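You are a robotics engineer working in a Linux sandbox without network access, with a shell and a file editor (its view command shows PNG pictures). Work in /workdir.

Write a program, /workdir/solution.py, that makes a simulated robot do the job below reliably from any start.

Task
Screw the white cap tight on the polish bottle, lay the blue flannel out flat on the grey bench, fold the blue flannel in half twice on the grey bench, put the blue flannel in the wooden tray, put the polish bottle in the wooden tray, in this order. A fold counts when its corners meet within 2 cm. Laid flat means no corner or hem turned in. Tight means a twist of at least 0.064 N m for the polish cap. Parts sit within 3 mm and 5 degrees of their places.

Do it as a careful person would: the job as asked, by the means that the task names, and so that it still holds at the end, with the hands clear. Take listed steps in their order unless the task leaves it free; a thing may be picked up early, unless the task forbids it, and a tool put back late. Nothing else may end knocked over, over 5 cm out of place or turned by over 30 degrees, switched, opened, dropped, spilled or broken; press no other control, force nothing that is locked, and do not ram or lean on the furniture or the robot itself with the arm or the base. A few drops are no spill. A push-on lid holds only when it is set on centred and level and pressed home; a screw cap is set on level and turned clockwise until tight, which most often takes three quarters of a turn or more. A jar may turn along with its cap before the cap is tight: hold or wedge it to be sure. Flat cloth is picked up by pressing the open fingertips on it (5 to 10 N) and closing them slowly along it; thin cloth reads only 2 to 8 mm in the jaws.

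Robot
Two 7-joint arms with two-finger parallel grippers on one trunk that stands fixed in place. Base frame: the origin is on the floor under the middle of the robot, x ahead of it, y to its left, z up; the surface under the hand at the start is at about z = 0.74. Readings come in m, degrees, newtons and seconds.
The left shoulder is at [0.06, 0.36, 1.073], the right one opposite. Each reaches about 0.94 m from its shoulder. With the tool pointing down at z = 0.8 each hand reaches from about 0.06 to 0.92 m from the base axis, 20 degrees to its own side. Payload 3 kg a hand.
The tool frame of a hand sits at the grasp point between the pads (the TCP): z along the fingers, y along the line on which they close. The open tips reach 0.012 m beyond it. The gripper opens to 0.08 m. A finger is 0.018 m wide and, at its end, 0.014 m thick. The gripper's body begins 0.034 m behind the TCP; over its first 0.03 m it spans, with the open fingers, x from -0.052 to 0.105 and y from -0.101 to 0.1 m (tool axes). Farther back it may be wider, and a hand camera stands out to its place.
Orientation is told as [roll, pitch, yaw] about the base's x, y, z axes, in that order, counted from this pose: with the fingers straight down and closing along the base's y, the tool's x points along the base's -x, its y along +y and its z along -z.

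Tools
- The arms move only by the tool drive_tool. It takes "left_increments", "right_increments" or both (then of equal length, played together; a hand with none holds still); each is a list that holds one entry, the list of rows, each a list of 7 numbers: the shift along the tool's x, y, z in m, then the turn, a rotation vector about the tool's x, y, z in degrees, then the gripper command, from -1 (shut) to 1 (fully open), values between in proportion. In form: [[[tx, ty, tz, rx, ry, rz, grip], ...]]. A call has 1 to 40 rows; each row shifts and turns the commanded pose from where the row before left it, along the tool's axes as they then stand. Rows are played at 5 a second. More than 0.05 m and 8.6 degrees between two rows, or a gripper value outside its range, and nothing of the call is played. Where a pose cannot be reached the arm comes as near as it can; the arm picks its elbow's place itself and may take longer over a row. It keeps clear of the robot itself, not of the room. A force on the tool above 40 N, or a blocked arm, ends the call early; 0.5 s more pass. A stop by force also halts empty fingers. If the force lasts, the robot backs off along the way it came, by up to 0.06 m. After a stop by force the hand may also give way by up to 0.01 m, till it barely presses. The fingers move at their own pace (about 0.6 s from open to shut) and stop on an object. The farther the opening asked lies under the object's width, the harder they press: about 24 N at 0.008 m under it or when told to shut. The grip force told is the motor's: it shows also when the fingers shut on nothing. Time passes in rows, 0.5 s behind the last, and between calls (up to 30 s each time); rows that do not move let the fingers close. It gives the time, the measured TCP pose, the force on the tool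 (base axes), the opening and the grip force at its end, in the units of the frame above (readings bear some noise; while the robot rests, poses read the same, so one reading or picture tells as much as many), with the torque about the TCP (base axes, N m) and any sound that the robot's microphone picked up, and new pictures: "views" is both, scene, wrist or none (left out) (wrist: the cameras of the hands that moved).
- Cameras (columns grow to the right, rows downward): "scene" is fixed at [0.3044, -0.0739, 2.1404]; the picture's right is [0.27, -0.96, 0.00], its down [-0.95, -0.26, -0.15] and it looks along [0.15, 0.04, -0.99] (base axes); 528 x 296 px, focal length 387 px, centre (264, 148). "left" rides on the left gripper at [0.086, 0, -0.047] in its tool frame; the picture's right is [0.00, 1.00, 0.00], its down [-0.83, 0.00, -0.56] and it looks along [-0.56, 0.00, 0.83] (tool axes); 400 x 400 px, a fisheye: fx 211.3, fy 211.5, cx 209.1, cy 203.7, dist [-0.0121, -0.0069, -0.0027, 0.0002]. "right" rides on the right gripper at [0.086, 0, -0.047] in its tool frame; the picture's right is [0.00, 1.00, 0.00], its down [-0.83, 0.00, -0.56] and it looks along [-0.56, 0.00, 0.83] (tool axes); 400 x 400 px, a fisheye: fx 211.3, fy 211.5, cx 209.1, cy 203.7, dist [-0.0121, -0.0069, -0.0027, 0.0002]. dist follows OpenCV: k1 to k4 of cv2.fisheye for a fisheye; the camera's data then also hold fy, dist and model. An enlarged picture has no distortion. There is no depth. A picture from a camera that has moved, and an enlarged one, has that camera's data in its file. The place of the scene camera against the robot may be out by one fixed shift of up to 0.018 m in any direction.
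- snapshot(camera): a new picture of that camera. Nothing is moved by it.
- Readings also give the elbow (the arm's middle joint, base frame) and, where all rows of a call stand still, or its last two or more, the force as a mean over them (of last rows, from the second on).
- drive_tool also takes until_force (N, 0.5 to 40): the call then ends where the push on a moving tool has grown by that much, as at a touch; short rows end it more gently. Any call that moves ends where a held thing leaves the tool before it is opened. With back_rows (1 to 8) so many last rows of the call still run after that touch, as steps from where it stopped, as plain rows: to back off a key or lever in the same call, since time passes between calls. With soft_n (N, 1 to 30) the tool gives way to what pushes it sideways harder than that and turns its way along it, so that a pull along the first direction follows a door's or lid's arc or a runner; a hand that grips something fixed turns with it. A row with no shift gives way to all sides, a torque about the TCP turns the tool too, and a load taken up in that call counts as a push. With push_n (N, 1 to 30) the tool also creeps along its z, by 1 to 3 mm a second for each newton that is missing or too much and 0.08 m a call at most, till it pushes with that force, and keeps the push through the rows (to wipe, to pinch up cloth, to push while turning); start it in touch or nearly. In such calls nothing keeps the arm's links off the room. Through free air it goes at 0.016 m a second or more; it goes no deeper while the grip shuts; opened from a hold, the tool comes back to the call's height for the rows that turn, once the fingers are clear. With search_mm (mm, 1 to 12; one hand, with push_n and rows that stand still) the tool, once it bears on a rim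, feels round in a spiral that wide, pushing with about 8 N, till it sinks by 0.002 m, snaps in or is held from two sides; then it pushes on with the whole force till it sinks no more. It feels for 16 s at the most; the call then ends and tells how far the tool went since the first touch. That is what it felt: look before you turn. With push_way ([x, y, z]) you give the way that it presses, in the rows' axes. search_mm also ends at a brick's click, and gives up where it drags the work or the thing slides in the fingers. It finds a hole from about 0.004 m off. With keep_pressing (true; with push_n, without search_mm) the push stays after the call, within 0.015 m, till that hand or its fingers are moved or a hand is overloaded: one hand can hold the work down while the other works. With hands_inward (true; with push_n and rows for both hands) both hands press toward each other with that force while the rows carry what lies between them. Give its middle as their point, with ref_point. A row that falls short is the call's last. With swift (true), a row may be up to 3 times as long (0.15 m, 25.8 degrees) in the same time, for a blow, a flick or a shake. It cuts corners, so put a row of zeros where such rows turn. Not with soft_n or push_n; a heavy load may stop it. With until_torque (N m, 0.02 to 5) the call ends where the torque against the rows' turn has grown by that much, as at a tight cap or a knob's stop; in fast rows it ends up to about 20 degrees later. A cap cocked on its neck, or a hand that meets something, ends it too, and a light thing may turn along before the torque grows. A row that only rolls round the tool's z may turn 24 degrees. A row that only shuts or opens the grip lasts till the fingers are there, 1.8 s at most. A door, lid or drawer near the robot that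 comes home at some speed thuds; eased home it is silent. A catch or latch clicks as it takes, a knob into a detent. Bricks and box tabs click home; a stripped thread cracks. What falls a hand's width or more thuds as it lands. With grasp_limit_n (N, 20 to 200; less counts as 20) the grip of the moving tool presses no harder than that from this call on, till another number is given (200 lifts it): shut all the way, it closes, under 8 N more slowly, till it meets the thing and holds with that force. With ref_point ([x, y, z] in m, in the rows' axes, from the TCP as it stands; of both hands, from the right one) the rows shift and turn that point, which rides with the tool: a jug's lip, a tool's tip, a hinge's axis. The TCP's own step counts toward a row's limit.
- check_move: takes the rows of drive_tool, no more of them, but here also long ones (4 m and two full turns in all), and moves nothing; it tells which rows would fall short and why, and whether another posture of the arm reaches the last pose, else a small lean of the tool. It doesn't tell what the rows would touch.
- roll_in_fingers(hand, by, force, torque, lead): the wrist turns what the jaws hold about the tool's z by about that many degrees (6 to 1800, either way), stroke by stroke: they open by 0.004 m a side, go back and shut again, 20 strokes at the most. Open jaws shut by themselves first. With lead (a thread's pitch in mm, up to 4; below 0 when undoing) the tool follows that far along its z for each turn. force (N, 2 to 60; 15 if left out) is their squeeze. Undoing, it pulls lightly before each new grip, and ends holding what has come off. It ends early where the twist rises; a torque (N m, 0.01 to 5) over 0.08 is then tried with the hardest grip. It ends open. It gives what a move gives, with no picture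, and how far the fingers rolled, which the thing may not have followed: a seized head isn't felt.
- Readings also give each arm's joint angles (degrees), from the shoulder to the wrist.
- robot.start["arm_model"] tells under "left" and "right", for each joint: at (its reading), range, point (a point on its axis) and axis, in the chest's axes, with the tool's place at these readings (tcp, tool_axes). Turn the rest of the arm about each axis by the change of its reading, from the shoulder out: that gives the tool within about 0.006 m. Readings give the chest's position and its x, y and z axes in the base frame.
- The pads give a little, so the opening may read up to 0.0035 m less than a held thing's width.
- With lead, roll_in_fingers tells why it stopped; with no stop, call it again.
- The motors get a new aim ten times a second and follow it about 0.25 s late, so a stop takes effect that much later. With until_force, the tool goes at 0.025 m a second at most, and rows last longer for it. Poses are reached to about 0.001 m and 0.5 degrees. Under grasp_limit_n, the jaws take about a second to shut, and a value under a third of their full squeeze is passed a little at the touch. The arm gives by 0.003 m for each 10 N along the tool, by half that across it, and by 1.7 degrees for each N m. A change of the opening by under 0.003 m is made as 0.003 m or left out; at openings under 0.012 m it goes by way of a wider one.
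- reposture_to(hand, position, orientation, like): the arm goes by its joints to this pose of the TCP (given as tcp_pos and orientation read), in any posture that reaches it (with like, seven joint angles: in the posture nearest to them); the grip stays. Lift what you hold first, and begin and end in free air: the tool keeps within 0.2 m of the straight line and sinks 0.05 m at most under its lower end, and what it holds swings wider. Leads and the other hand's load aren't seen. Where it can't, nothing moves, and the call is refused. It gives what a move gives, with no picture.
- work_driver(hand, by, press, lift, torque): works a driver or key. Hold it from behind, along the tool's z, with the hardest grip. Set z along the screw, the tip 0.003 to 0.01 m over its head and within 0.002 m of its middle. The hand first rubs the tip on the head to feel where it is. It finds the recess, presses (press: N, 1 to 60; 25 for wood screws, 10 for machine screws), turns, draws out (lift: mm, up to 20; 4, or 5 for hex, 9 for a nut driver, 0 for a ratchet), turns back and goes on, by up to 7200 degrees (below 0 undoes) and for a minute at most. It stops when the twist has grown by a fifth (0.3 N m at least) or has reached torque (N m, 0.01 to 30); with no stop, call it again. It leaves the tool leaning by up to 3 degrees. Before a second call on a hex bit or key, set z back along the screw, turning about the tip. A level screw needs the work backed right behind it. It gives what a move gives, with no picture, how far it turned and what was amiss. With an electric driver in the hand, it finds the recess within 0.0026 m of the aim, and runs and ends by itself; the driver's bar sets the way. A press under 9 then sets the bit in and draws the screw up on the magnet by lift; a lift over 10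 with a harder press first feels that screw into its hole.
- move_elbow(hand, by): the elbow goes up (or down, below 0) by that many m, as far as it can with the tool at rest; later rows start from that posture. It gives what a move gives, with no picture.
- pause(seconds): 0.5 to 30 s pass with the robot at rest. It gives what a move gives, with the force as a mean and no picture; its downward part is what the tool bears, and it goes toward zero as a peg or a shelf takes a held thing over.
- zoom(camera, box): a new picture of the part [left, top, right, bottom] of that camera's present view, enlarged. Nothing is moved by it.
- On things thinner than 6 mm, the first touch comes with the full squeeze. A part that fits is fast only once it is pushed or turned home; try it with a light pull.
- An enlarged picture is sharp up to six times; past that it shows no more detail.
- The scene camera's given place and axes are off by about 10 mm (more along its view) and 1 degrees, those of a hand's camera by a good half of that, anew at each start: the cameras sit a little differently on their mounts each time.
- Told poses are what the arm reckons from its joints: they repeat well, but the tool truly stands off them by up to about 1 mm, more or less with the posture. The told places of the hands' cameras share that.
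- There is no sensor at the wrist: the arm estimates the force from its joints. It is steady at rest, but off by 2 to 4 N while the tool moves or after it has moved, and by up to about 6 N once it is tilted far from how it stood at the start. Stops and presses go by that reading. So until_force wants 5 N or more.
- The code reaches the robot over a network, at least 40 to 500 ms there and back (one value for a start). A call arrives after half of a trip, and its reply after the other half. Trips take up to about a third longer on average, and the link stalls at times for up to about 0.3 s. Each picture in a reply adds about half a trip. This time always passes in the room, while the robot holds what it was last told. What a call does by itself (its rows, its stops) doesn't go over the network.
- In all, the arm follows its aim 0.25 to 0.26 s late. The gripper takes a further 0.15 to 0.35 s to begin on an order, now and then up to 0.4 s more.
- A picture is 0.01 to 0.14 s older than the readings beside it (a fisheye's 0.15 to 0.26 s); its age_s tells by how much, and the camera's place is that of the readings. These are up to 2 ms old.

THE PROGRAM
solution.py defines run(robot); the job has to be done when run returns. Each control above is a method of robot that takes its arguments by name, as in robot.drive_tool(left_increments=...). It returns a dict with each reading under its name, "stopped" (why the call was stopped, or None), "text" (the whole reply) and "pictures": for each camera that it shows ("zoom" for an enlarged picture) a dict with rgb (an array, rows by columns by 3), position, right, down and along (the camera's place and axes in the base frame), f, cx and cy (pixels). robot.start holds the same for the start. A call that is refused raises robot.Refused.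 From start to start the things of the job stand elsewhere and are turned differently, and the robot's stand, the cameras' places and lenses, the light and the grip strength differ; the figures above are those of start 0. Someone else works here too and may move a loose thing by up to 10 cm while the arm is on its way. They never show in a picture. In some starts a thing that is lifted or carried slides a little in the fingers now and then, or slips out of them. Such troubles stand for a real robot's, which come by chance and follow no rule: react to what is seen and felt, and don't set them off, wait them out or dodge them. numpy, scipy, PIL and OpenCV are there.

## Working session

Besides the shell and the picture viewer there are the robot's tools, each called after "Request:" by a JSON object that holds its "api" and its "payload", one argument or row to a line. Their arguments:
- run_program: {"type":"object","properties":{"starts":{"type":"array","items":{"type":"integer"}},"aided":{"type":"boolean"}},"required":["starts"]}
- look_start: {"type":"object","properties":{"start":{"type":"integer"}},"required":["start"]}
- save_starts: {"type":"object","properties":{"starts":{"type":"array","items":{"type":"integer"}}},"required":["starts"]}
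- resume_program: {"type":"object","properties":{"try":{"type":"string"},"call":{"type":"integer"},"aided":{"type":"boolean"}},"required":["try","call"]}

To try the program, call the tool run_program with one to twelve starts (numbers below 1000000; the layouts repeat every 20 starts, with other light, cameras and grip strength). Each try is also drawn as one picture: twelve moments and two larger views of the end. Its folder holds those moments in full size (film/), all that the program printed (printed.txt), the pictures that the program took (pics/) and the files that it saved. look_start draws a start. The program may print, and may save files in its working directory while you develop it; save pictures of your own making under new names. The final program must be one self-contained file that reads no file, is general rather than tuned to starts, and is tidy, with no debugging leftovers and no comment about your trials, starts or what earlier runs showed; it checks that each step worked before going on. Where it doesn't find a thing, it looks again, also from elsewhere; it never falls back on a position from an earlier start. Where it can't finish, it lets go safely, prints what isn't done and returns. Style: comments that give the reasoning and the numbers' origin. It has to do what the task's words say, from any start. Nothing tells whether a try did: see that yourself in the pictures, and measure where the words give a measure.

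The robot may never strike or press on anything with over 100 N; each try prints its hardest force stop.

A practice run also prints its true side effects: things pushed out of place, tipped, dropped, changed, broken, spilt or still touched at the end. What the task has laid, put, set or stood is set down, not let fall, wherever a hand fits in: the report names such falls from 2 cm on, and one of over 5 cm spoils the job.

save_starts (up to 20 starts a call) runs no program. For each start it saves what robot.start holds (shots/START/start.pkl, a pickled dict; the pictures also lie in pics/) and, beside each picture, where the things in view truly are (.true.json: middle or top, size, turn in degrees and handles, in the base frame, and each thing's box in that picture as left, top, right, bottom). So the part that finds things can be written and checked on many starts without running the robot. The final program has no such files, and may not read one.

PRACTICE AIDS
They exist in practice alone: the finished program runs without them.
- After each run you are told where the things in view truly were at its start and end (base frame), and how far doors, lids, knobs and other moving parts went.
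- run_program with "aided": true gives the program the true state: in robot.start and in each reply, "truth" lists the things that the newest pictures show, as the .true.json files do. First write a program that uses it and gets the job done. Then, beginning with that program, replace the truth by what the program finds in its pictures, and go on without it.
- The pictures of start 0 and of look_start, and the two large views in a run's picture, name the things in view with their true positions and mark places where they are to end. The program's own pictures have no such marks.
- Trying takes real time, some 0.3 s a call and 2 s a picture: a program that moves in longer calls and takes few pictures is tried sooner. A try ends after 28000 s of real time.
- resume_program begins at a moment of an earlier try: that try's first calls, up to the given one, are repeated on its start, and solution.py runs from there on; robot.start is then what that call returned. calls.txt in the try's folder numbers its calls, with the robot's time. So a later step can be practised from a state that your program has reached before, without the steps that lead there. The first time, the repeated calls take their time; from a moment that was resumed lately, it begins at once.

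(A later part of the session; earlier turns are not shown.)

View /workdir/dev/ov0.png

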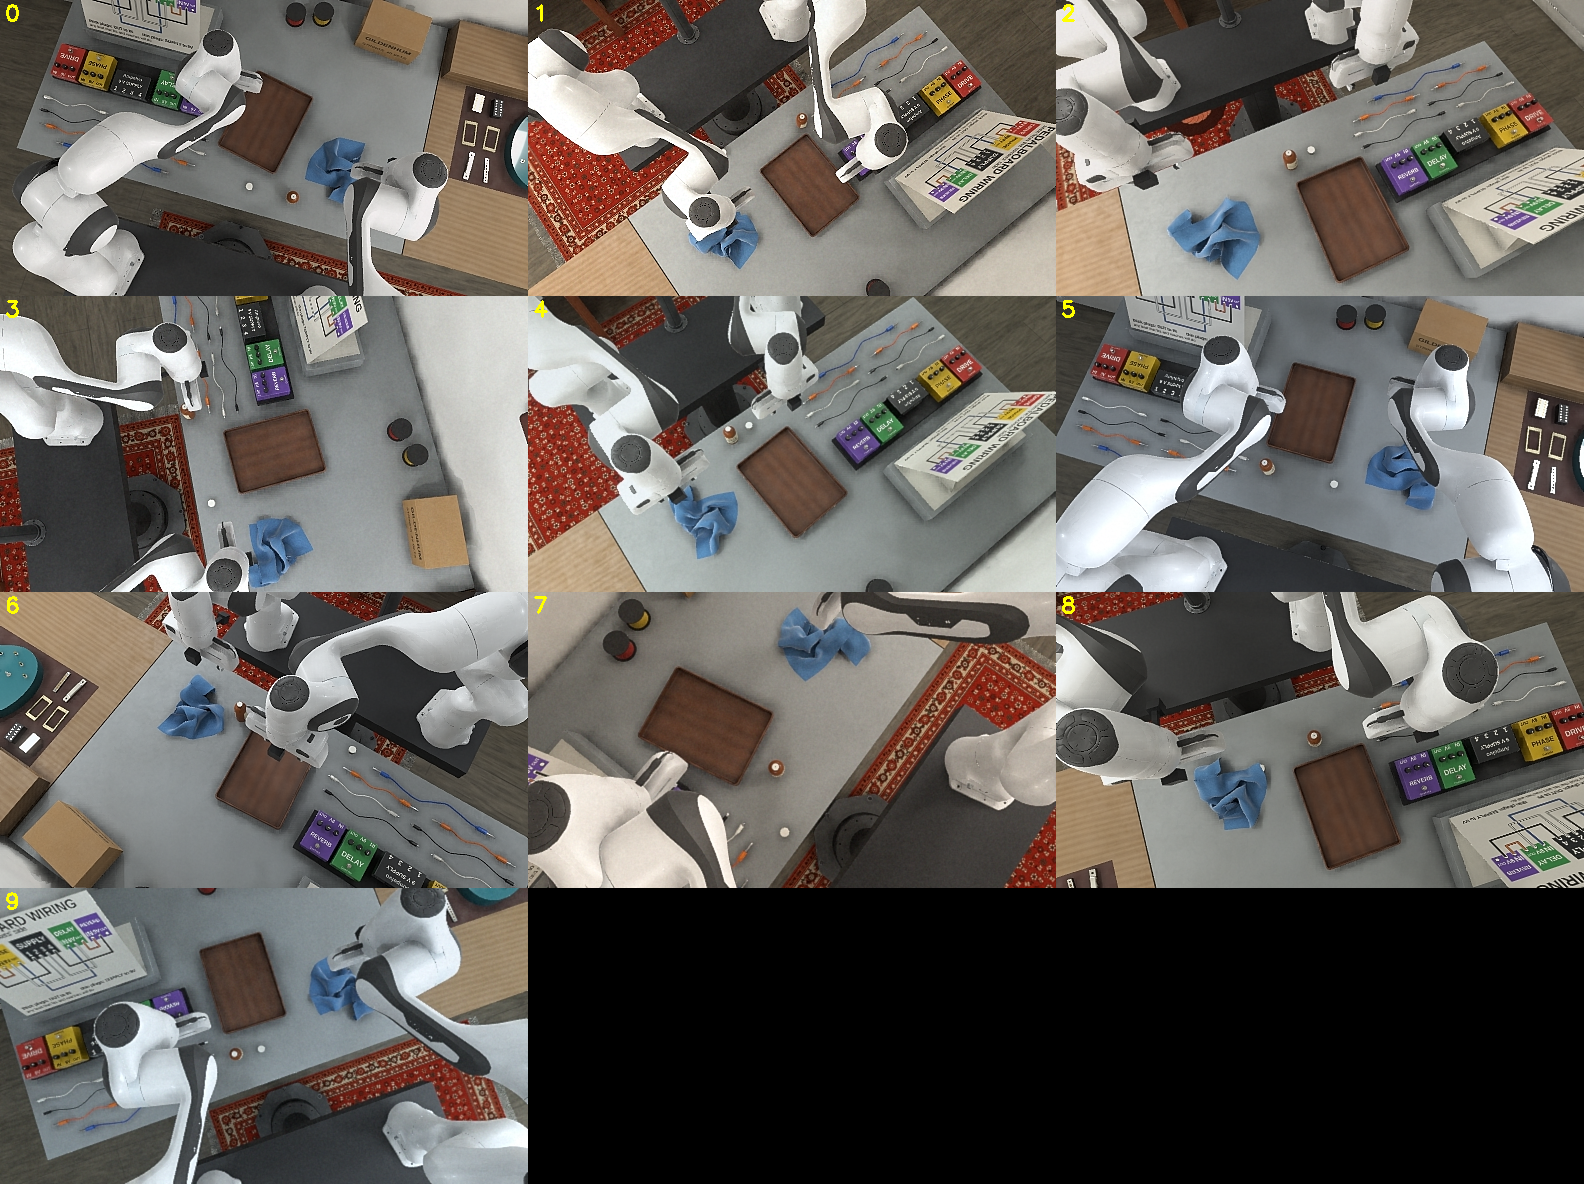

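View /workdir/dev/ov1.png

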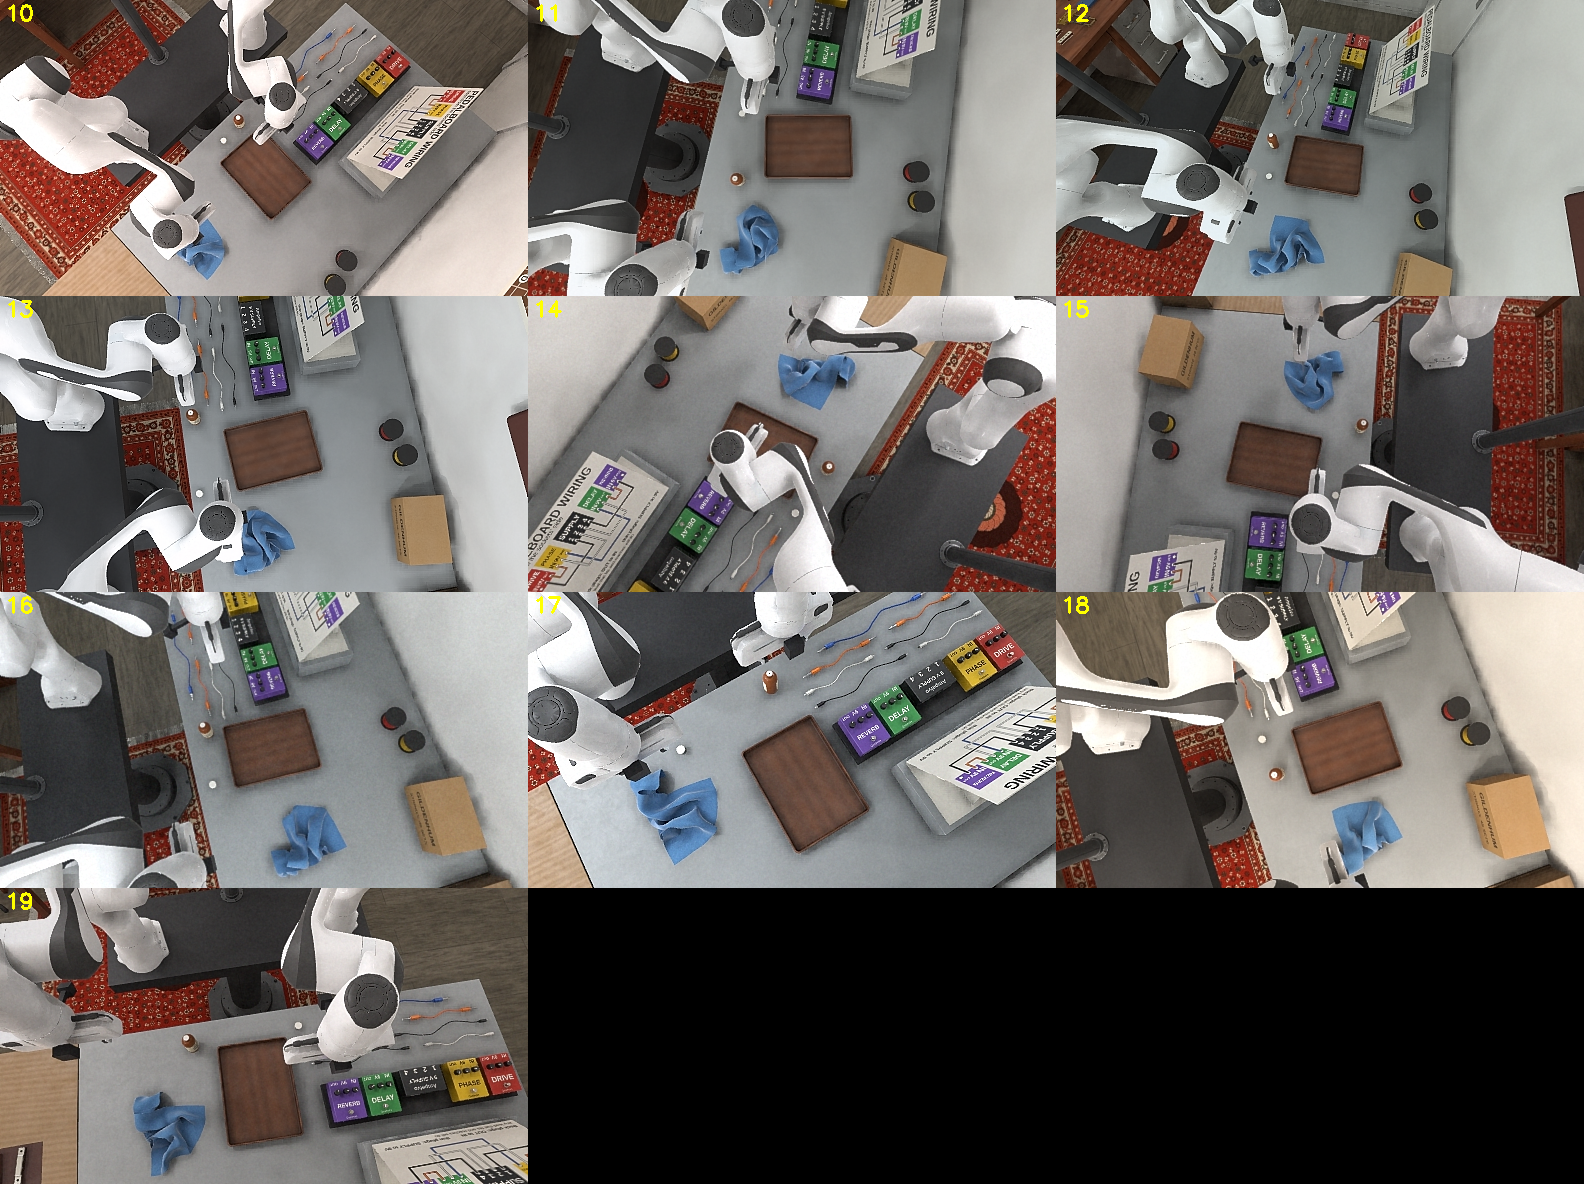

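```bash
cd /workdir; cat > solution.py <<'E'
import numpy as np, time, pickle, json
from scipy.spatial.transform import Rotation as Rot
R0=np.diag([-1.,1,-1])
def R_of(o): return Rot.from_euler('xyz',o,degrees=True).as_matrix()@R0
class A:
    def __init__(s,robot):
        s.r=robot; s.last=robot.start; s.grip={'left':1.,'right':1.}
    def pose(s,h): return np.array(s.last[h+'_tcp_pos']),R_of(s.last[h+'_orientation'])
    def rows(s,h,p,R,step=0.045,ang=8,grip=None,n=None):
        p0,Ra=s.pose(h)
        rv=Rot.from_matrix(Ra.T@R).as_rotvec(degrees=True)
        n=n or int(max(1,np.ceil(np.linalg.norm(p-p0)/step),np.ceil(np.linalg.norm(rv)/ang)))
        out=[];Rc=Ra
        g=s.grip[h] if grip is None else grip
        s.grip[h]=g
        for i in range(n):
            out.append([*(Rc.T@(p-p0)/n),*(rv/n),g]); Rc=Rc@Rot.from_rotvec(rv/n,degrees=True).as_matrix()
        return [[float(v) for v in r] for r in out]
    def go(s,h,p,R,step=0.045,grip=None,**kw):
        t=time.time()
        s.last=s.r.drive_tool(**{h+'_increments':[s.rows(h,np.array(p),R,step=step,grip=grip)]},**kw)
        print('go',h,np.round(p,4),'->',s.last[h+'_tcp_pos'],s.last[h+'_orientation'],'F',s.last[h+'_contact_force'],'t',s.last['time_s'],'real',round(time.time()-t,1),s.last['stopped'])
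        return s.last
def run(robot):
    a=A(robot)
    T={t['name']:t for t in robot.start['truth']} if isinstance(robot.start['truth'],list) else robot.start['truth']
    print(robot.start['truth'])
    print([m for m in dir(robot) if not m.startswith('_')])
    c=np.array(T['blue flannel']['centre']); b=np.array(T['polish bottle']['centre']); k=np.array(T['polish cap']['centre'])
    r=a.go('right',[c[0]-0.08,c[1],0.98],R_of([0,0,0]),views='both'); print(r['text']); print(r.keys())
    t=time.time(); z=robot.zoom(camera='right',box=[100,50,320,270]); print(time.time()-t, z['text'], {k:v for k,v in z['pictures']['zoom'].items() if k!='rgb'},z['pictures']['zoom']['rgb'].shape)
    a.go('right',[0.4,-0.55,1.05],R_of([0,0,0]))
    r=a.go('left',[b[0]-0.02,b[1],0.90],R_of([0,0,0]),views='wrist')
    z=robot.zoom(camera='left',box=[130,130,290,290])
    r=a.go('left',[k[0],k[1],0.82+0.08],R_of([0,0,0]))
    r=a.go('left',[k[0],k[1],0.80],R_of([0,0,0]),views='wrist')
    z=robot.zoom(camera='left',box=[130,130,290,290])
    a.go('left',[k[0],k[1],1.0],R_of([0,0,0]))
    a.go('left',[0.4,0.4,1.05],R_of([0,0,0]))
    t=time.time(); z=robot.snapshot(camera='scene'); print(time.time()-t, z['text'])
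    z=robot.zoom(camera='scene',box=[285,125,385,215]); print( {k:v for k,v in z['pictures']['zoom'].items() if k!='rgb'},z['pictures']['zoom']['rgb'].shape)
    z=robot.zoom(camera='scene',box=[230,160,318,210]); print( {k:v for k,v in z['pictures']['zoom'].items() if k!='rgb'},z['pictures']['zoom']['rgb'].shape)
    z=robot.zoom(camera='scene',box=[200,40,420,260]); print( {k:v for k,v in z['pictures']['zoom'].items() if k!='rgb'},z['pictures']['zoom']['rgb'].shape)
    print(z.keys(), z.get('truth'))
    t=time.time(); z=robot.pause(seconds=5); print(time.time()-t,z['text'],z.keys())
    z=robot.check_move(left_increments=[[[0,-1.2,0.2,0,0,0,1]]]); print(z['text'], z.keys())
E
```

```text
(no output)
```

Request:
{"api": "run_program", "payload": {
  "starts": [0],
  "aided": true
}}

```text
start 0: the program ran to its end; ended at 25 s after 16 calls; force stops 0; side effects: none; picture: runs/002_start0/film.png
truly, at the start (base frame, m): polish bottle middle [0.394, -0.174, 0.792], turned -141.0 degrees; polish cap middle [0.394, -0.019, 0.748], turned 93.0 degrees; blue flannel middle [0.525, -0.335, 0.76], its own corners [[0.427, -0.298, 0.741], [0.526, -0.342, 0.741], [0.657, -0.385, 0.745], [0.472, -0.205, 0.742]], 30% lying open; grey bench top [0.745, 0.118, 0.74], turned -90.0 degrees; care tray top [0.637, -0.014, 0.745], turned -102.0 degrees; wooden tray middle [0.637, -0.014, 0.752], turned -102.0 degrees; black power plug middle [0.513, 0.188, 0.745], turned -170.0 degrees; white power plug middle [0.463, 0.181, 0.745], turned -168.0 degrees; white power lead middle [0.463, 0.29, 0.742]; orange patch plug middle [0.413, 0.222, 0.746], turned -160.0 degrees; black power lead middle [0.513, 0.34, 0.742]; orange patch lead middle [0.413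, 0.325, 0.743]
truly, at the end (base frame, m): polish bottle middle [0.394, -0.174, 0.792], turned -141.0 degrees; polish cap middle [0.394, -0.019, 0.748], turned 93.0 degrees; blue flannel middle [0.525, -0.335, 0.76], its own corners [[0.427, -0.298, 0.741], [0.526, -0.342, 0.741], [0.657, -0.385, 0.745], [0.472, -0.205, 0.742]], 30% lying open; grey bench top [0.745, 0.118, 0.74], turned -90.0 degrees; care tray top [0.637, -0.014, 0.745], turned -102.0 degrees; orange patch plug middle [0.413, 0.428, 0.746], turned -160.0 degrees; white power plug middle [0.463, 0.399, 0.745], turned -167.0 degrees; orange patch lead middle [0.413, 0.325, 0.743]; blue patch plug middle [0.363, 0.305, 0.746], turned -162.0 degrees; black power plug middle [0.463, 0.478, 0.745], turned -170.0 degrees; blue patch lead middle [0.363, 0.485, 0.743]; white power lead middle [0.463, 0.29, 0.742]; black power lead middle [0.513, 0.34, 0.742]; black power plug middle [0.513, 0.492, 0.745], turned -170.0 degrees; orange patch plug middle [0.413, 0.222, 0.746], turned -160.0 degrees; white power plug middle [0.463, 0.181, 0.745], turned -168.0 degrees
70.0, 'tilt': 90, 'foot_top_z': [0.74, 0.75]}, {'name': 'blue patch lead', 'centre': [0.363, 0.485, 0.743], 'corners': [[0.363, 0.634, 0.747], [0.363, 0.336, 0.747], [0.363, 0.336, 0.747], [0.363, 0.634, 0.747]], 'top_z': 0.747}, {'name': 'white power lead', 'centre': [0.463, 0.29, 0.742], 'corners': [[0.463, 0.381, 0.745], [0.463, 0.199, 0.745], [0.463, 0.199, 0.745], [0.463, 0.381, 0.745]], 'top_z': 0.745}, {'name': 'black power lead', 'centre': [0.513, 0.34, 0.742], 'corners': [[0.513, 0.475, 0.745], [0.513, 0.206, 0.745], [0.513, 0.206, 0.745], [0.513, 0.475, 0.745]], 'top_z': 0.745}, {'name': 'black power plug', 'centre': [0.513, 0.492,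 0.745], 'size': [0.01, 0.01, 0.04], 'yaw': -170.0, 'tilt': 90, 'foot_top_z': [0.74, 0.75]}, {'name': 'orange patch plug', 'centre': [0.413, 0.222, 0.746], 'size': [0.013, 0.013, 0.066], 'yaw': -160.0, 'tilt': 90, 'foot_top_z': [0.74, 0.753]}, {'name': 'white power plug', 'centre': [0.463, 0.181, 0.745], 'size': [0.01, 0.01, 0.04], 'yaw': -168.0, 'tilt': 90, 'foot_top_z': [0.74, 0.75]}]
8.335886716842651 time_s: 24.3
left_tcp_pos: [0.401, 0.3996, 1.0485]
left_orientation: [-0.2, 0.1, -0.2]
left_contact_force: [1.2, 0.4, 1.4]
left_mean force: [1.24, 0.32, 1.35]
left_ft_torque: [-0.13, 0.11, -0.03]
left_width: 0.0799
left_grasp_force: 0.1
left_joint angles: [11.2, -37.3, -17.2, 155.7, -11.6, 60.9, 2.9]
left_elbow: [-0.0621, 0.409, 1.3718]
right_tcp_pos: [0.399, -0.5499, 1.0498]
right_orientation: [0.0, 0.1, 0.1]
right_contact_force: [-1.0, -0.5, 0.8]
right_mean force: [-0.99, -0.61, 0.73]
right_ft_torque: [-0.02, -0.04, -0.22]
right_width: 0.0799
right_grasp_force: 0.0
right_joint angles: [-12.6, -27.7, -15.9, 148.8, -8.6, 58.3, -22.3]
right_elbow: [-0.019, -0.3651, 1.3899]
chest position: [-0.0, -0.0, 1.0731]
chest axes: [[1.0, 0.0, 0.0], [0.0, 1.0, 0.0], [0.0, 0.0, 1.0]] dict_keys(['stopped', 'text', 'time_s', 'left_tcp_pos', 'left_orientation', 'left_contact_force', 'left_mean force', 'left_ft_torque', 'left_width', 'left_grasp_force', 'left_joint angles', 'left_elbow', 'right_tcp_pos', 'right_orientation', 'right_contact_force', 'right_mean force', 'right_ft_torque', 'right_width', 'right_grasp_force', 'right_joint angles', 'right_elbow', 'chest position', 'chest axes', 'truth', 'pictures'])
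left hand would fall short: row 1 (row 1: the arm is stretched; short by 0.436 m and 0.0 degrees; no clear posture reaches the last pose from here) dict_keys(['stopped', 'text', 'left hand would fall short', 'truth', 'pictures'])
```

```bash
cd /workdir; ls -R runs/002_start0; cut -c1-600 runs/002_start0/printed.txt | grep -v "^left_\|^right_\|^chest"; cat runs/002_start0/calls.txt
```

```text
runs/002_start0:
calls.txt
film
film.png
pics
printed.txt
solution.py

runs/002_start0/film:
00_0s.png
01_1s.png
02_1s.png
03_7s.png
04_7s.png
05_12s.png
06_12s.png
07_17s.png
08_17s.png
09_24s.png
10_24s.png
11_25s.png

runs/002_start0/pics:
000_left.json
000_left.png
000_right.json
000_right.png
000_scene.json
000_scene.png
001_right.json
001_right.png
001_scene.json
001_scene.png
002_zoom.json
002_zoom.png
004_left.json
004_left.png
006_zoom.json
006_zoom.png
008_left.json
008_left.png
009_zoom.json
009_zoom.png
013_scene.json
013_scene.png
014_zoom.json
014_zoom.png
015_zoom.json
015_zoom.png
016_zoom.json
016_zoom.png
[{'name': 'polish bottle', 'centre': [0.394, -0.174, 0.792], 'size': [0.042, 0.042, 0.104], 'yaw': -141.0, 'tilt': 0, 'foot_top_z': [0.74, 0.844]}, {'name': 'polish cap', 'centre': [0.394, -0.019, 0.748], 'size': [0.025, 0.025, 0.017], 'yaw': 93.0, 'tilt': 0, 'foot_top_z': [0.74, 0.757]}, {'name': 'blue flannel', 'centre': [0.525, -0.335, 0.76], 'corners': [[0.472, -0.205, 0.742], [0.429, -0.388, 0.741], [0.657, -0.385, 0.745], [0.618, -0.24, 0.743]], 'top_z': 0.801, 'own_corners': [[0.427, -0.298, 0.741], [0.526, -0.342, 0.741], [0.657, -0.385, 0.745], [0.472, -0.205, 0.742]], 'lies_open': 0.
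['Refused', 'start']
go right [ 0.445 -0.335  0.98 ] -> [0.4452, -0.3353, 0.9803] [-0.1, 0.1, 0.1] F [-0.8, -1.6, 0.5] t 1.5 real 4.1 None
time_s: 1.5
right joints allow a turn about the tool's z of: [160.0, -260.0]
dict_keys(['stopped', 'text', 'time_s', 'left_tcp_pos', 'left_orientation', 'left_contact_force', 'left_ft_torque', 'left_width', 'left_grasp_force', 'left_joint angles', 'left_elbow', 'right_tcp_pos', 'right_orientation', 'right_contact_force', 'right_ft_torque', 'right_width', 'right_grasp_force', 'right_joint angles', 'right_elbow', "right joints allow a turn about the tool's z of", 'chest position', 'chest axes', 'truth', 'pictures'])
1.294426441192627 1.27 times; it has an f, cx and cy of its own {'position': array([ 0.3608, -0.3344,  1.0281]), 'right': array([-2.2e-03,  1.0e+00, -5.0e-04]), 'down': array([0.8274, 0.002 , 0.5617]), 'along': array([ 5.617e-01,  7.000e-04, -8.274e-01]), 'f': 267.8, 'cx': 197.6, 'cy': 291.3, 'age_s': 0.249} (400, 400, 3)
go right [ 0.4  -0.55  1.05] -> [0.3982, -0.5498, 1.0495] [0.2, 0.0, 0.2] F [0.8, 1.6, 0.4] t 4.1 real 2.9 None
go left [ 0.374 -0.174  0.9  ] -> [0.374, -0.1737, 0.8999] [0.2, -0.1, 0.1] F [1.0, 0.0, 0.8] t 6.8 real 5.7 None
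go left [ 0.394 -0.019  0.9  ] -> [0.3948, -0.0198, 0.9003] [0.0, 0.0, 0.0] F [-1.6, -1.8, 2.6] t 9.7 real 3.3 None
go left [ 0.394 -0.019  0.8  ] -> [0.3938, -0.0186, 0.8007] [0.0, 0.0, 0.0] F [2.1, 0.2, 1.3] t 11.8 real 3.8 None
go left [ 0.394 -0.019  1.   ] -> [0.3936, -0.0183, 0.9996] [0.0, 0.0, 0.0] F [0.8, -2.0, 0.5] t 14.1 real 3.1 None
go left [0.4  0.4  1.05] -> [0.4009, 0.3997, 1.0484] [-0.3, 0.1, -0.2] F [1.5, 0.3, 1.4] t 17.0 real 3.5 None
1.0623700618743896 taken
{'position': array([ 0.3044, -0.0739,  2.1404]), 'right': array([ 0.2674, -0.9636,  0.    ]), 'down': array([-0.9523, -0.2643, -0.1529]), 'along': array([ 0.1473,  0.0409, -0.9882]), 'f': 1272.8, 'cx': 30.5, 'cy': 75.6, 'age_s': 0.094} (296, 528, 3)
{'position': array([ 0.3044, -0.0739,  2.1404]), 'right': array([ 0.2674, -0.9636,  0.    ]), 'down': array([-0.9523, -0.2643, -0.1529]), 'along': array([ 0.1473,  0.0409, -0.9882]), 'f': 2291.1, 'cx': 204.8, 'cy': -71.0, 'age_s': 0.131} (296, 528, 3)
{'position': array([ 0.3044, -0.0739,  2.1404]), 'right': array([ 0.2674, -0.9636,  0.    ]), 'down': array([-0.9523, -0.2643, -0.1529]), 'along': array([ 0.1473,  0.0409, -0.9882]), 'f': 520.7, 'cx': 202.1, 'cy': 145.3, 'age_s': 0.111} (296, 528, 3)
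dict_keys(['stopped', 'text', '1.35 times; it has an f, cx and cy of its own', 'truth', 'pictures']) [{'name': 'polish bottle', 'centre': [0.394, -0.174, 0.792], 'size': [0.042, 0.042, 0.104], 'yaw': -141.0, 'tilt': 0, 'foot_top_z': [0.74, 0.844]}, {'name': 'polish cap', 'centre': [0.394, -0.019, 0.748], 'size': [0.025, 0.025, 0.017], 'yaw': 93.0, 'tilt': 0, 'foot_top_z': [0.74, 0.757]}, {'name': 'blue flannel', 'centre': [0.525, -0.335, 0.76], 'corners': [[0.472, -0.205, 0.742], [0.429, -0.388, 0.741], [0.657, -0.385, 0.745], [0.618, -0.24, 0.743]], 'top_z': 0.801, 'own_corners': [[0.427, -0.
8.335886716842651 time_s: 24.3
left hand would fall short: row 1 (row 1: the arm is stretched; short by 0.436 m and 0.0 degrees; no clear posture reaches the last pose from here) dict_keys(['stopped', 'text', 'left hand would fall short', 'truth', 'pictures'])
1 1.5 s drive_tool
2 2.0 s zoom
3 4.1 s drive_tool
4 6.8 s drive_tool
5 7.2 s zoom
6 9.7 s drive_tool
7 11.8 s drive_tool
8 12.2 s zoom
9 14.1 s drive_tool
10 17.0 s drive_tool
11 17.3 s snapshot
12 17.7 s zoom
13 18.1 s zoom
14 18.4 s zoom
15 24.3 s pause
16 24.6 s check_move
```

View /workdir/runs/002_start0/film.png

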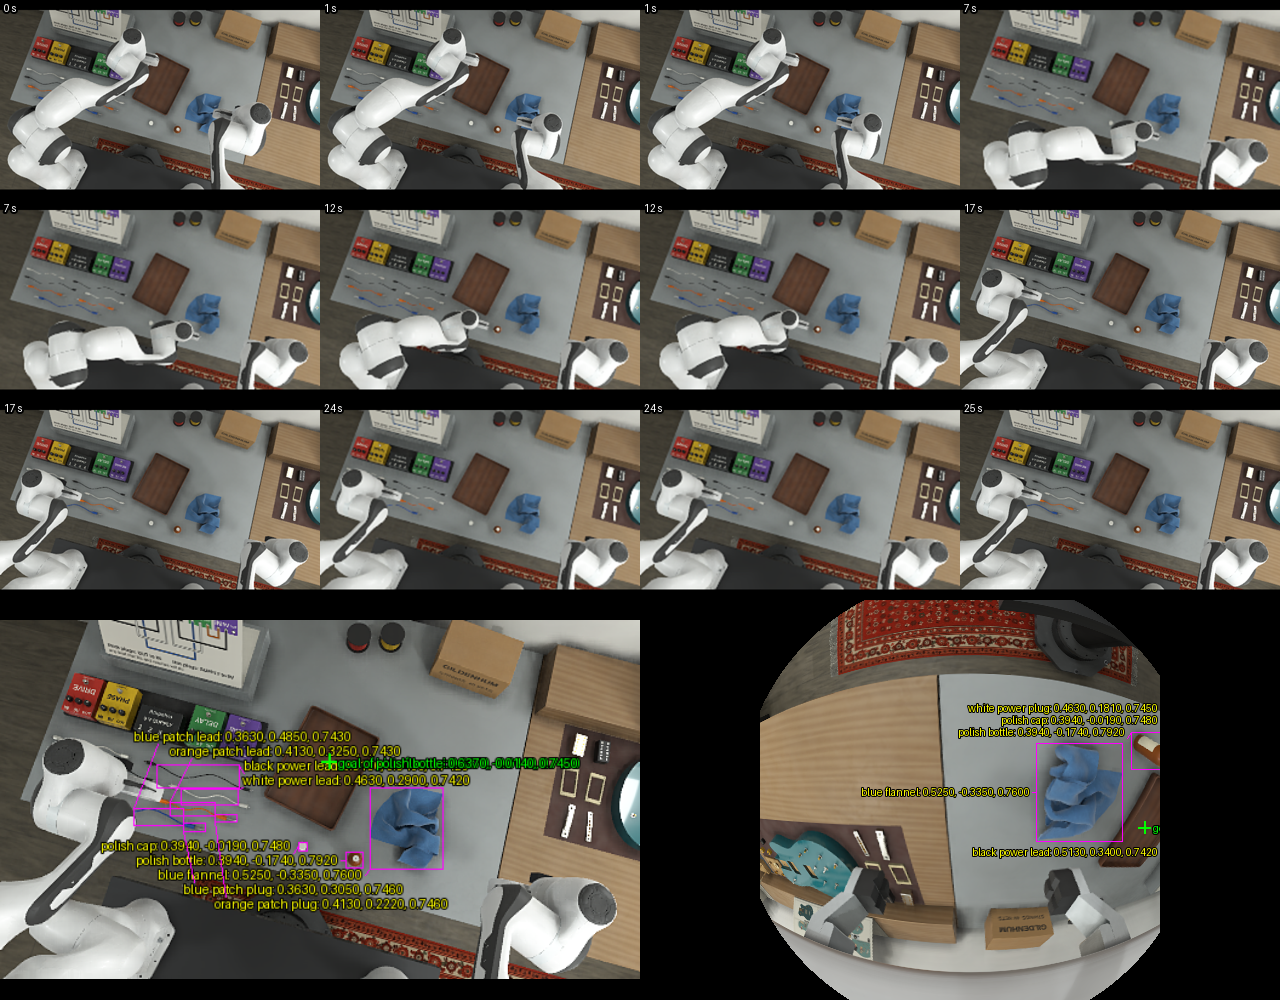

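```bash
cd /workdir; cat > dev/mont.py <<'E'
import sys, cv2, numpy as np, os
def mont(files,out,cols=3,scale=1.0,labels=None):
    ims=[cv2.imread(f) if isinstance(f,str) else f for f in files]
    ims=[cv2.resize(i,None,fx=scale,fy=scale,interpolation=cv2.INTER_AREA if scale<1 else cv2.INTER_CUBIC) for i in ims]
    H=max(i.shape[0] for i in ims);W=max(i.shape[1] for i in ims)
    rows=(len(ims)+cols-1)//cols
    o=np.zeros((rows*H,cols*W,3),np.uint8)
    for k,i in enumerate(ims):
        r,c=divmod(k,cols); o[r*H:r*H+i.shape[0],c*W:c*W+i.shape[1]]=i
        l=labels[k] if labels else (os.path.basename(files[k])[:-4] if isinstance(files[k],str) else str(k))
        cv2.putText(o,l,(c*W+3,r*H+14),0,0.45,(0,255,255),1)
    cv2.imwrite(out,o)
if __name__=='__main__':
    mont(sys.argv[3:],'/workdir/dev/m.png',int(sys.argv[1]),float(sys.argv[2]))
E
cd runs/002_start0/pics; python3 /workdir/dev/mont.py 3 1 002_zoom.png 004_left.png 006_zoom.png 008_left.png 009_zoom.png 014_zoom.png 015_zoom.png 016_zoom.png; grep "^left_ft\|^right_ft" ../printed.txt
```

```text
left_ft_torque: [-0.04, 0.03, -0.03]
right_ft_torque: [0.09, -0.13, -0.33]
left_ft_torque: [-0.13, 0.11, -0.03]
right_ft_torque: [-0.02, -0.04, -0.22]
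```

View /workdir/dev/m.png

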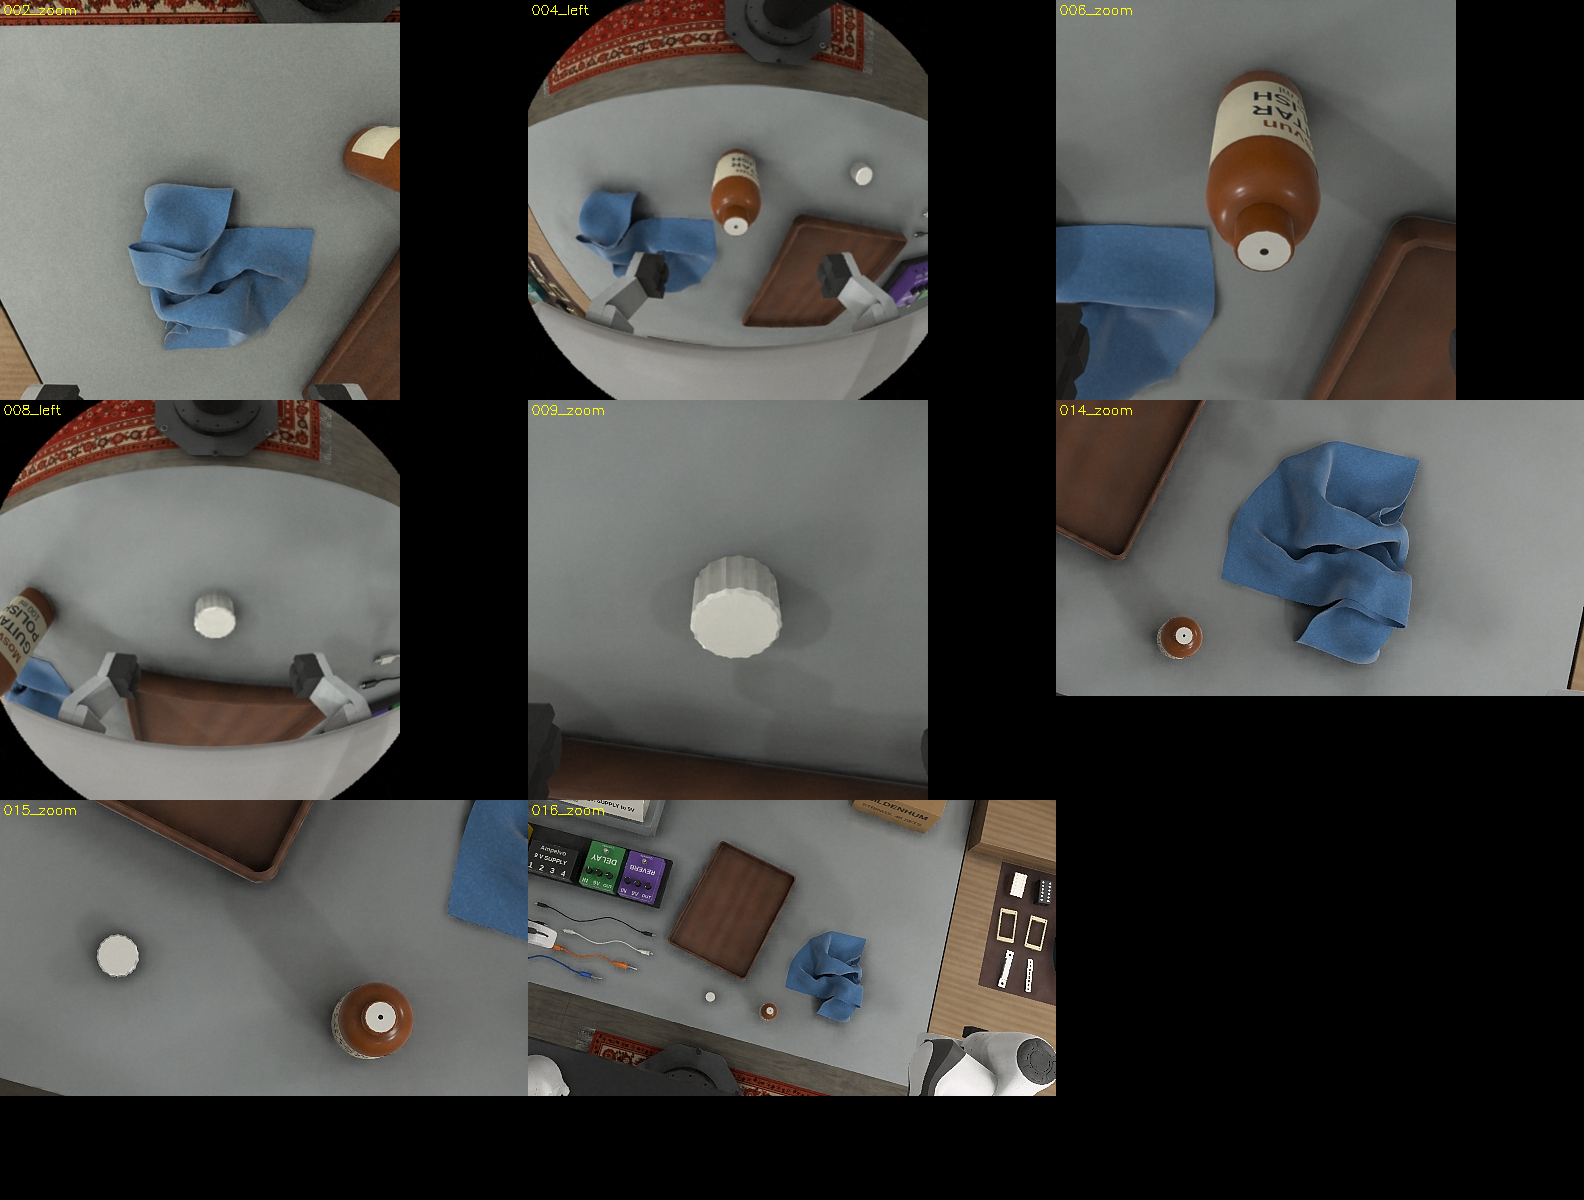

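```bash
cd /workdir; cat > dev/lib0.py <<'E'
import numpy as np, time, pickle, json, cv2
from scipy.spatial.transform import Rotation as Rot
R0=np.diag([-1.,1,-1])
def R_of(o): return Rot.from_euler('xyz',o,degrees=True).as_matrix()@R0
def extra(r):
    return ' | '.join(l for l in r['text'].split('\n') if not l.startswith(('left_','right_','chest','time_s')))
class A:
    def __init__(s,robot):
        s.r=robot; s.last=robot.start; s.grip={h:min(1,s.last[h+'_width']/0.04-1+0.003) if s.last[h+'_grasp_force']<3 else -1 for h in('left','right')}; s.T={}; s.see(robot.start)
    def see(s,r):
        for t in r.get('truth') or []: s.T[t['name']]=t
    def pose(s,h): return np.array(s.last[h+'_tcp_pos']),R_of(s.last[h+'_orientation'])
    def rows(s,h,p,R,step=0.045,ang=8,grip=None,n=None,frm=None):
        p0,Ra=frm or s.pose(h)
        if R is None: R=Ra
        rv=Rot.from_matrix(Ra.T@R).as_rotvec(degrees=True)
        n=n or int(max(1,np.ceil(np.linalg.norm(p-p0)/step),np.ceil(np.linalg.norm(rv)/ang)))
        out=[];Rc=Ra
        g=s.grip[h] if grip is None else grip
        s.grip[h]=g
        for i in range(n):
            out.append([*(Rc.T@(p-p0)/n),*(rv/n),g]); Rc=Rc@Rot.from_rotvec(rv/n,degrees=True).as_matrix()
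        return [[float(v) for v in r] for r in out]
    def rep(s,h,tag,r):
        s.last=r; s.see(r)
        print(tag,h,r[h+'_tcp_pos'],r[h+'_orientation'],'F',r[h+'_contact_force'],'T',r[h+'_ft_torque'],'w',r[h+'_width'],r[h+'_grasp_force'],'t',r['time_s'],r['stopped'],extra(r))
        return r
    def go(s,h,p,R=None,step=0.045,grip=None,n=None,**kw):
        r=s.r.drive_tool(**{h+'_increments':[s.rows(h,np.array(p,float),R,step=step,grip=grip,n=n)]},**kw)
        return s.rep(h,'go %s'%np.round(p,4),r)
    def raw(s,h,rows,**kw):
        s.grip[h]=rows[-1][6]
        return s.rep(h,'raw',s.r.drive_tool(**{h+'_increments':[[[float(v) for v in r] for r in rows]]},**kw))
    def jaw(s,h,g,**kw): return s.raw(h,[[0,0,0,0,0,0,g]],**kw)
    def tr(s,*names):
        s.see(s.r.snapshot(camera='scene'))
        for n in names: print('   TRUTH',{k:v for k,v in s.T[n].items() if k not in('box','corners')})
E
cat dev/lib0.py - > solution.py <<'E'
def run(robot):
    a=A(robot); T=a.T
    b=np.array(T['polish bottle']['centre']); k=np.array(T['polish cap']['centre'])
    D=R_of([0,0,0])
    a.go('right',[0.4,-0.55,1.05],D)
    a.go('left',[k[0],k[1],0.90],D,grip=0.2)
    a.go('left',[k[0],k[1],0.80],D)
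    a.go('left',[k[0],k[1],0.755],D,step=0.02)
    a.jaw('left',-1,views='wrist')
    a.go('left',[k[0],k[1],0.90],D,views='wrist'); a.tr('polish cap')
    robot.zoom(camera='left',box=[160,220,260,320])
    a.go('left',[b[0],b[1],0.885],D,views='wrist')
    a.go('left',[b[0],b[1],0.865],D,views='wrist');a.tr('polish cap','polish bottle')
    robot.zoom(camera='left',box=[160,200,260,300])
    a.go('left',[b[0],b[1],0.835],D,step=0.002,until_force=6,views='wrist');a.tr('polish cap','polish bottle')
    robot.zoom(camera='left',box=[160,200,260,300])
    for i in range(4):
        r=a.rep('left','roll',robot.roll_in_fingers(hand='left',by=180,lead=3,torque=0.08)); print(r['text'])
        a.see(robot.snapshot(camera='left')); a.tr('polish cap','polish bottle')
E
```

```text
(no output)
```

Request:
{"api": "run_program", "payload": {
  "starts": [0],
  "aided": true
}}

```text
start 0: the program ran to its end; ended at 32 s after 27 calls; force stops 0; side effects: none; picture: runs/003_start0/film.png
truly, at the start (base frame, m): polish bottle middle [0.394, -0.174, 0.792], turned -141.0 degrees; polish cap middle [0.394, -0.019, 0.748], turned 93.0 degrees; blue flannel middle [0.525, -0.335, 0.76], its own corners [[0.427, -0.298, 0.741], [0.526, -0.342, 0.741], [0.657, -0.385, 0.745], [0.472, -0.205, 0.742]], 30% lying open; grey bench top [0.745, 0.118, 0.74], turned -90.0 degrees; care tray top [0.637, -0.014, 0.745], turned -102.0 degrees; wooden tray middle [0.637, -0.014, 0.752], turned -102.0 degrees; black power plug middle [0.513, 0.188, 0.745], turned -170.0 degrees; white power plug middle [0.463, 0.181, 0.745], turned -168.0 degrees; white power lead middle [0.463, 0.29, 0.742]; orange patch plug middle [0.413, 0.222, 0.746], turned -160.0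 degrees; black power lead middle [0.513, 0.34, 0.742]; orange patch lead middle [0.413, 0.325, 0.743]
truly, at the end (base frame, m): polish bottle middle [0.394, -0.174, 0.792], turned -141.0 degrees; polish cap middle [0.417, 0.062, 0.748], turned 95.0 degrees; blue flannel middle [0.525, -0.335, 0.76], its own corners [[0.427, -0.298, 0.741], [0.526, -0.342, 0.741], [0.657, -0.385, 0.745], [0.472, -0.205, 0.742]], 30% lying open; grey bench top [0.745, 0.118, 0.74], turned -90.0 degrees; care tray top [0.637, -0.014, 0.745], turned -102.0 degrees; wooden tray middle [0.637, -0.014, 0.752], turned -102.0 degrees; white power plug middle [0.463, 0.181, 0.745], turned -168.0 degrees; black power plug middle [0.513, 0.188, 0.745], turned -170.0 degrees; orange patch plug middle [0.413, 0.222, 0.746], turned -160.0 degrees
735, 0.856]
left_orientation: [-0.3, 0.0, 0.1]
left_contact_force: [0.8, 0.0, 0.9]
left_mean force: [0.83, 0.1, 0.9]
left_ft_torque: [-0.08, 0.05, 0.06]
left_width: 0.0
left_grasp_force: 18.1
left_joint angles: [44.4, 31.2, 14.1, 109.5, -11.0, 40.3, 65.1]
left_elbow: [0.2121, 0.1832, 1.302]
right_tcp_pos: [0.4003, -0.5495, 1.0506]
right_orientation: [0.0, 0.1, 0.1]
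right_contact_force: [-1.2, -0.8, 0.9]
right_mean force: [-1.18, -0.85, 0.76]
right_ft_torque: [-0.01, -0.08, -0.24]
right_width: 0.0799
right_grasp_force: 0.1
right_joint angles: [-11.7, -27.6, -16.6, 148.5, -9.0, 58.5, -21.9]
right_elbow: [-0.019, -0.3679, 1.3899]
chest position: [-0.0, -0.0, 1.0731]
chest axes: [[1.0, 0.0, 0.0], [0.0, 1.0, 0.0], [0.0, 0.0, 1.0]]
fingers rolled: 0.0
strokes: 0
stopped: the jaws are shut, and hold nothing
   TRUTH {'name': 'polish cap', 'centre': [0.417, 0.062, 0.748], 'size': [0.025, 0.025, 0.017], 'yaw': 95.0, 'tilt': 0, 'foot_top_z': [0.74, 0.757]}
   TRUTH {'name': 'polish bottle', 'centre': [0.394, -0.174, 0.792], 'size': [0.042, 0.042, 0.104], 'yaw': -141.0, 'tilt': 0, 'foot_top_z': [0.74, 0.844]}
roll left [0.3942, -0.1735, 0.856] [-0.3, 0.0, 0.1] F [0.8, 0.1, 0.9] T [-0.09, 0.05, 0.08] w 0.0 18.2 t 31.2 the jaws are shut, and hold nothing fingers rolled: 0.0 | strokes: 0 | stopped: the jaws are shut, and hold nothing
time_s: 31.2
left_tcp_pos: [0.3942, -0.1735, 0.856]
left_orientation: [-0.3, 0.0, 0.1]
left_contact_force: [0.8, 0.1, 0.9]
left_mean force: [0.85, 0.15, 0.94]
left_ft_torque: [-0.09, 0.05, 0.08]
left_width: 0.0
left_grasp_force: 18.2
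left_joint angles: [44.4, 31.2, 14.1, 109.5, -11.0, 40.3, 65.1]
left_elbow: [0.2121, 0.1832, 1.302]
right_tcp_pos: [0.4004, -0.5495, 1.0506]
right_orientation: [0.0, 0.1, 0.1]
right_contact_force: [-1.2, -0.9, 0.7]
right_mean force: [-1.16, -0.84, 0.75]
right_ft_torque: [-0.01, -0.07, -0.23]
right_width: 0.0799
right_grasp_force: 0.1
right_joint angles: [-11.7, -27.6, -16.6, 148.5, -9.0, 58.5, -21.9]
right_elbow: [-0.019, -0.3679, 1.3899]
chest position: [-0.0, -0.0, 1.0731]
chest axes: [[1.0, 0.0, 0.0], [0.0, 1.0, 0.0], [0.0, 0.0, 1.0]]
fingers rolled: 0.0
strokes: 0
stopped: the jaws are shut, and hold nothing
   TRUTH {'name': 'polish cap', 'centre': [0.417, 0.062, 0.748], 'size': [0.025, 0.025, 0.017], 'yaw': 95.0, 'tilt': 0, 'foot_top_z': [0.74, 0.757]}
   TRUTH {'name': 'polish bottle', 'centre': [0.394, -0.174, 0.792], 'size': [0.042, 0.042, 0.104], 'yaw': -141.0, 'tilt': 0, 'foot_top_z': [0.74, 0.844]}
```

```bash
cd /workdir; cut -c1-330 runs/003_start0/printed.txt | grep -v "^left_\|^right_\|^chest" | head -20; cd runs/003_start0/pics; python3 /workdir/dev/mont.py 4 0.8 $(ls *left.png *zoom.png | sort | head -8)
```

```text
go [ 0.4  -0.55  1.05] right [0.4006, -0.5496, 1.0502] [0.0, 0.1, 0.1] F [-1.0, -0.5, 0.4] T [-0.14, -0.15, -0.22] w 0.0799 0.0 t 2.4 None right joints allow a turn about the tool's z of: [200.0, -230.0]
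go [ 0.394 -0.019  0.9  ] left [0.3948, -0.0184, 0.9012] [0.0, 0.0, 0.0] F [0.2, 0.9, 1.1] T [-0.29, 0.04, -0.14] w 0.0481 0.0 t 5.5 None left joints allow a turn about the tool's z of: [300.0, -70.0]
go [ 0.394 -0.019  0.8  ] left [0.3936, -0.0192, 0.799] [0.0, 0.0, 0.0] F [0.8, -0.2, 1.7] T [0.01, 0.06, 0.0] w 0.0481 0.2 t 7.7 None left joints allow a turn about the tool's z of: [300.0, -110.0]
go [ 0.394 -0.019  0.755] left [0.3935, -0.0197, 0.7549] [0.0, 0.0, 0.0] F [-1.6, -0.8, 2.6] T [0.13, -0.01, 0.1] w 0.0481 0.1 t 9.0 None left joints allow a turn about the tool's z of: [300.0, -110.0]
raw left [0.3936, -0.0195, 0.7545] [0.0, 0.0, 0.0] F [-1.7, -1.2, 2.4] T [0.13, -0.02, 0.12] w 0.0 18.5 t 10.4 None left joints allow a turn about the tool's z of: [300.0, -110.0]
go [ 0.394 -0.019  0.9  ] left [0.3938, -0.0187, 0.9] [0.0, 0.0, 0.0] F [-0.5, -1.1, -1.6] T [0.02, -0.13, -0.12] w 0.0 18.2 t 12.1 None left joints allow a turn about the tool's z of: [300.0, -70.0]
   TRUTH {'name': 'polish cap', 'centre': [0.417, 0.062, 0.748], 'size': [0.025, 0.025, 0.017], 'yaw': 95.0, 'tilt': 0, 'foot_top_z': [0.74, 0.757]}
go [ 0.394 -0.174  0.885] left [0.3938, -0.1738, 0.8848] [0.3, 0.1, 0.1] F [1.6, 0.1, 0.5] T [-0.13, 0.3, 0.0] w 0.0 17.8 t 14.5 None left joints allow a turn about the tool's z of: [300.0, -90.0]
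go [ 0.394 -0.174  0.865] left [0.3939, -0.1747, 0.8657] [-0.3, 0.0, 0.0] F [-0.2, 0.8, 1.4] T [-0.13, -0.01, 0.06] w 0.0 18.2 t 15.6 None left joints allow a turn about the tool's z of: [300.0, -90.0]
   TRUTH {'name': 'polish cap', 'centre': [0.417, 0.062, 0.748], 'size': [0.025, 0.025, 0.017], 'yaw': 95.0, 'tilt': 0, 'foot_top_z': [0.74, 0.757]}
   TRUTH {'name': 'polish bottle', 'centre': [0.394, -0.174, 0.792], 'size': [0.042, 0.042, 0.104], 'yaw': -141.0, 'tilt': 0, 'foot_top_z': [0.74, 0.844]}
go [ 0.394 -0.174  0.835] left [0.3944, -0.1744, 0.8561] [-0.3, 0.0, 0.1] F [-0.3, 0.8, 0.7] T [-0.16, -0.04, 0.09] w 0.0 18.3 t 19.0 stopped in row 9 (left hand): the force on the tool changed by as much as was asked; the commanded pose now lies on the row's line, as far along as the tool got left joints allow a turn about the 
   TRUTH {'name': 'polish cap', 'centre': [0.417, 0.062, 0.748], 'size': [0.025, 0.025, 0.017], 'yaw': 95.0, 'tilt': 0, 'foot_top_z': [0.74, 0.757]}
   TRUTH {'name': 'polish bottle', 'centre': [0.394, -0.174, 0.792], 'size': [0.042, 0.042, 0.104], 'yaw': -141.0, 'tilt': 0, 'foot_top_z': [0.74, 0.844]}
roll left [0.3942, -0.1735, 0.856] [-0.3, 0.0, 0.1] F [0.6, 0.1, 0.9] T [-0.09, 0.02, 0.08] w 0.0 18.3 t 22.1 the jaws are shut, and hold nothing fingers rolled: 0.0 | strokes: 0 | stopped: the jaws are shut, and hold nothing
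time_s: 22.1
fingers rolled: 0.0
strokes: 0
stopped: the jaws are shut, and hold nothing
   TRUTH {'name': 'polish cap', 'centre': [0.417, 0.062, 0.748], 'size': [0.025, 0.025, 0.017], 'yaw': 95.0, 'tilt': 0, 'foot_top_z': [0.74, 0.757]}
```

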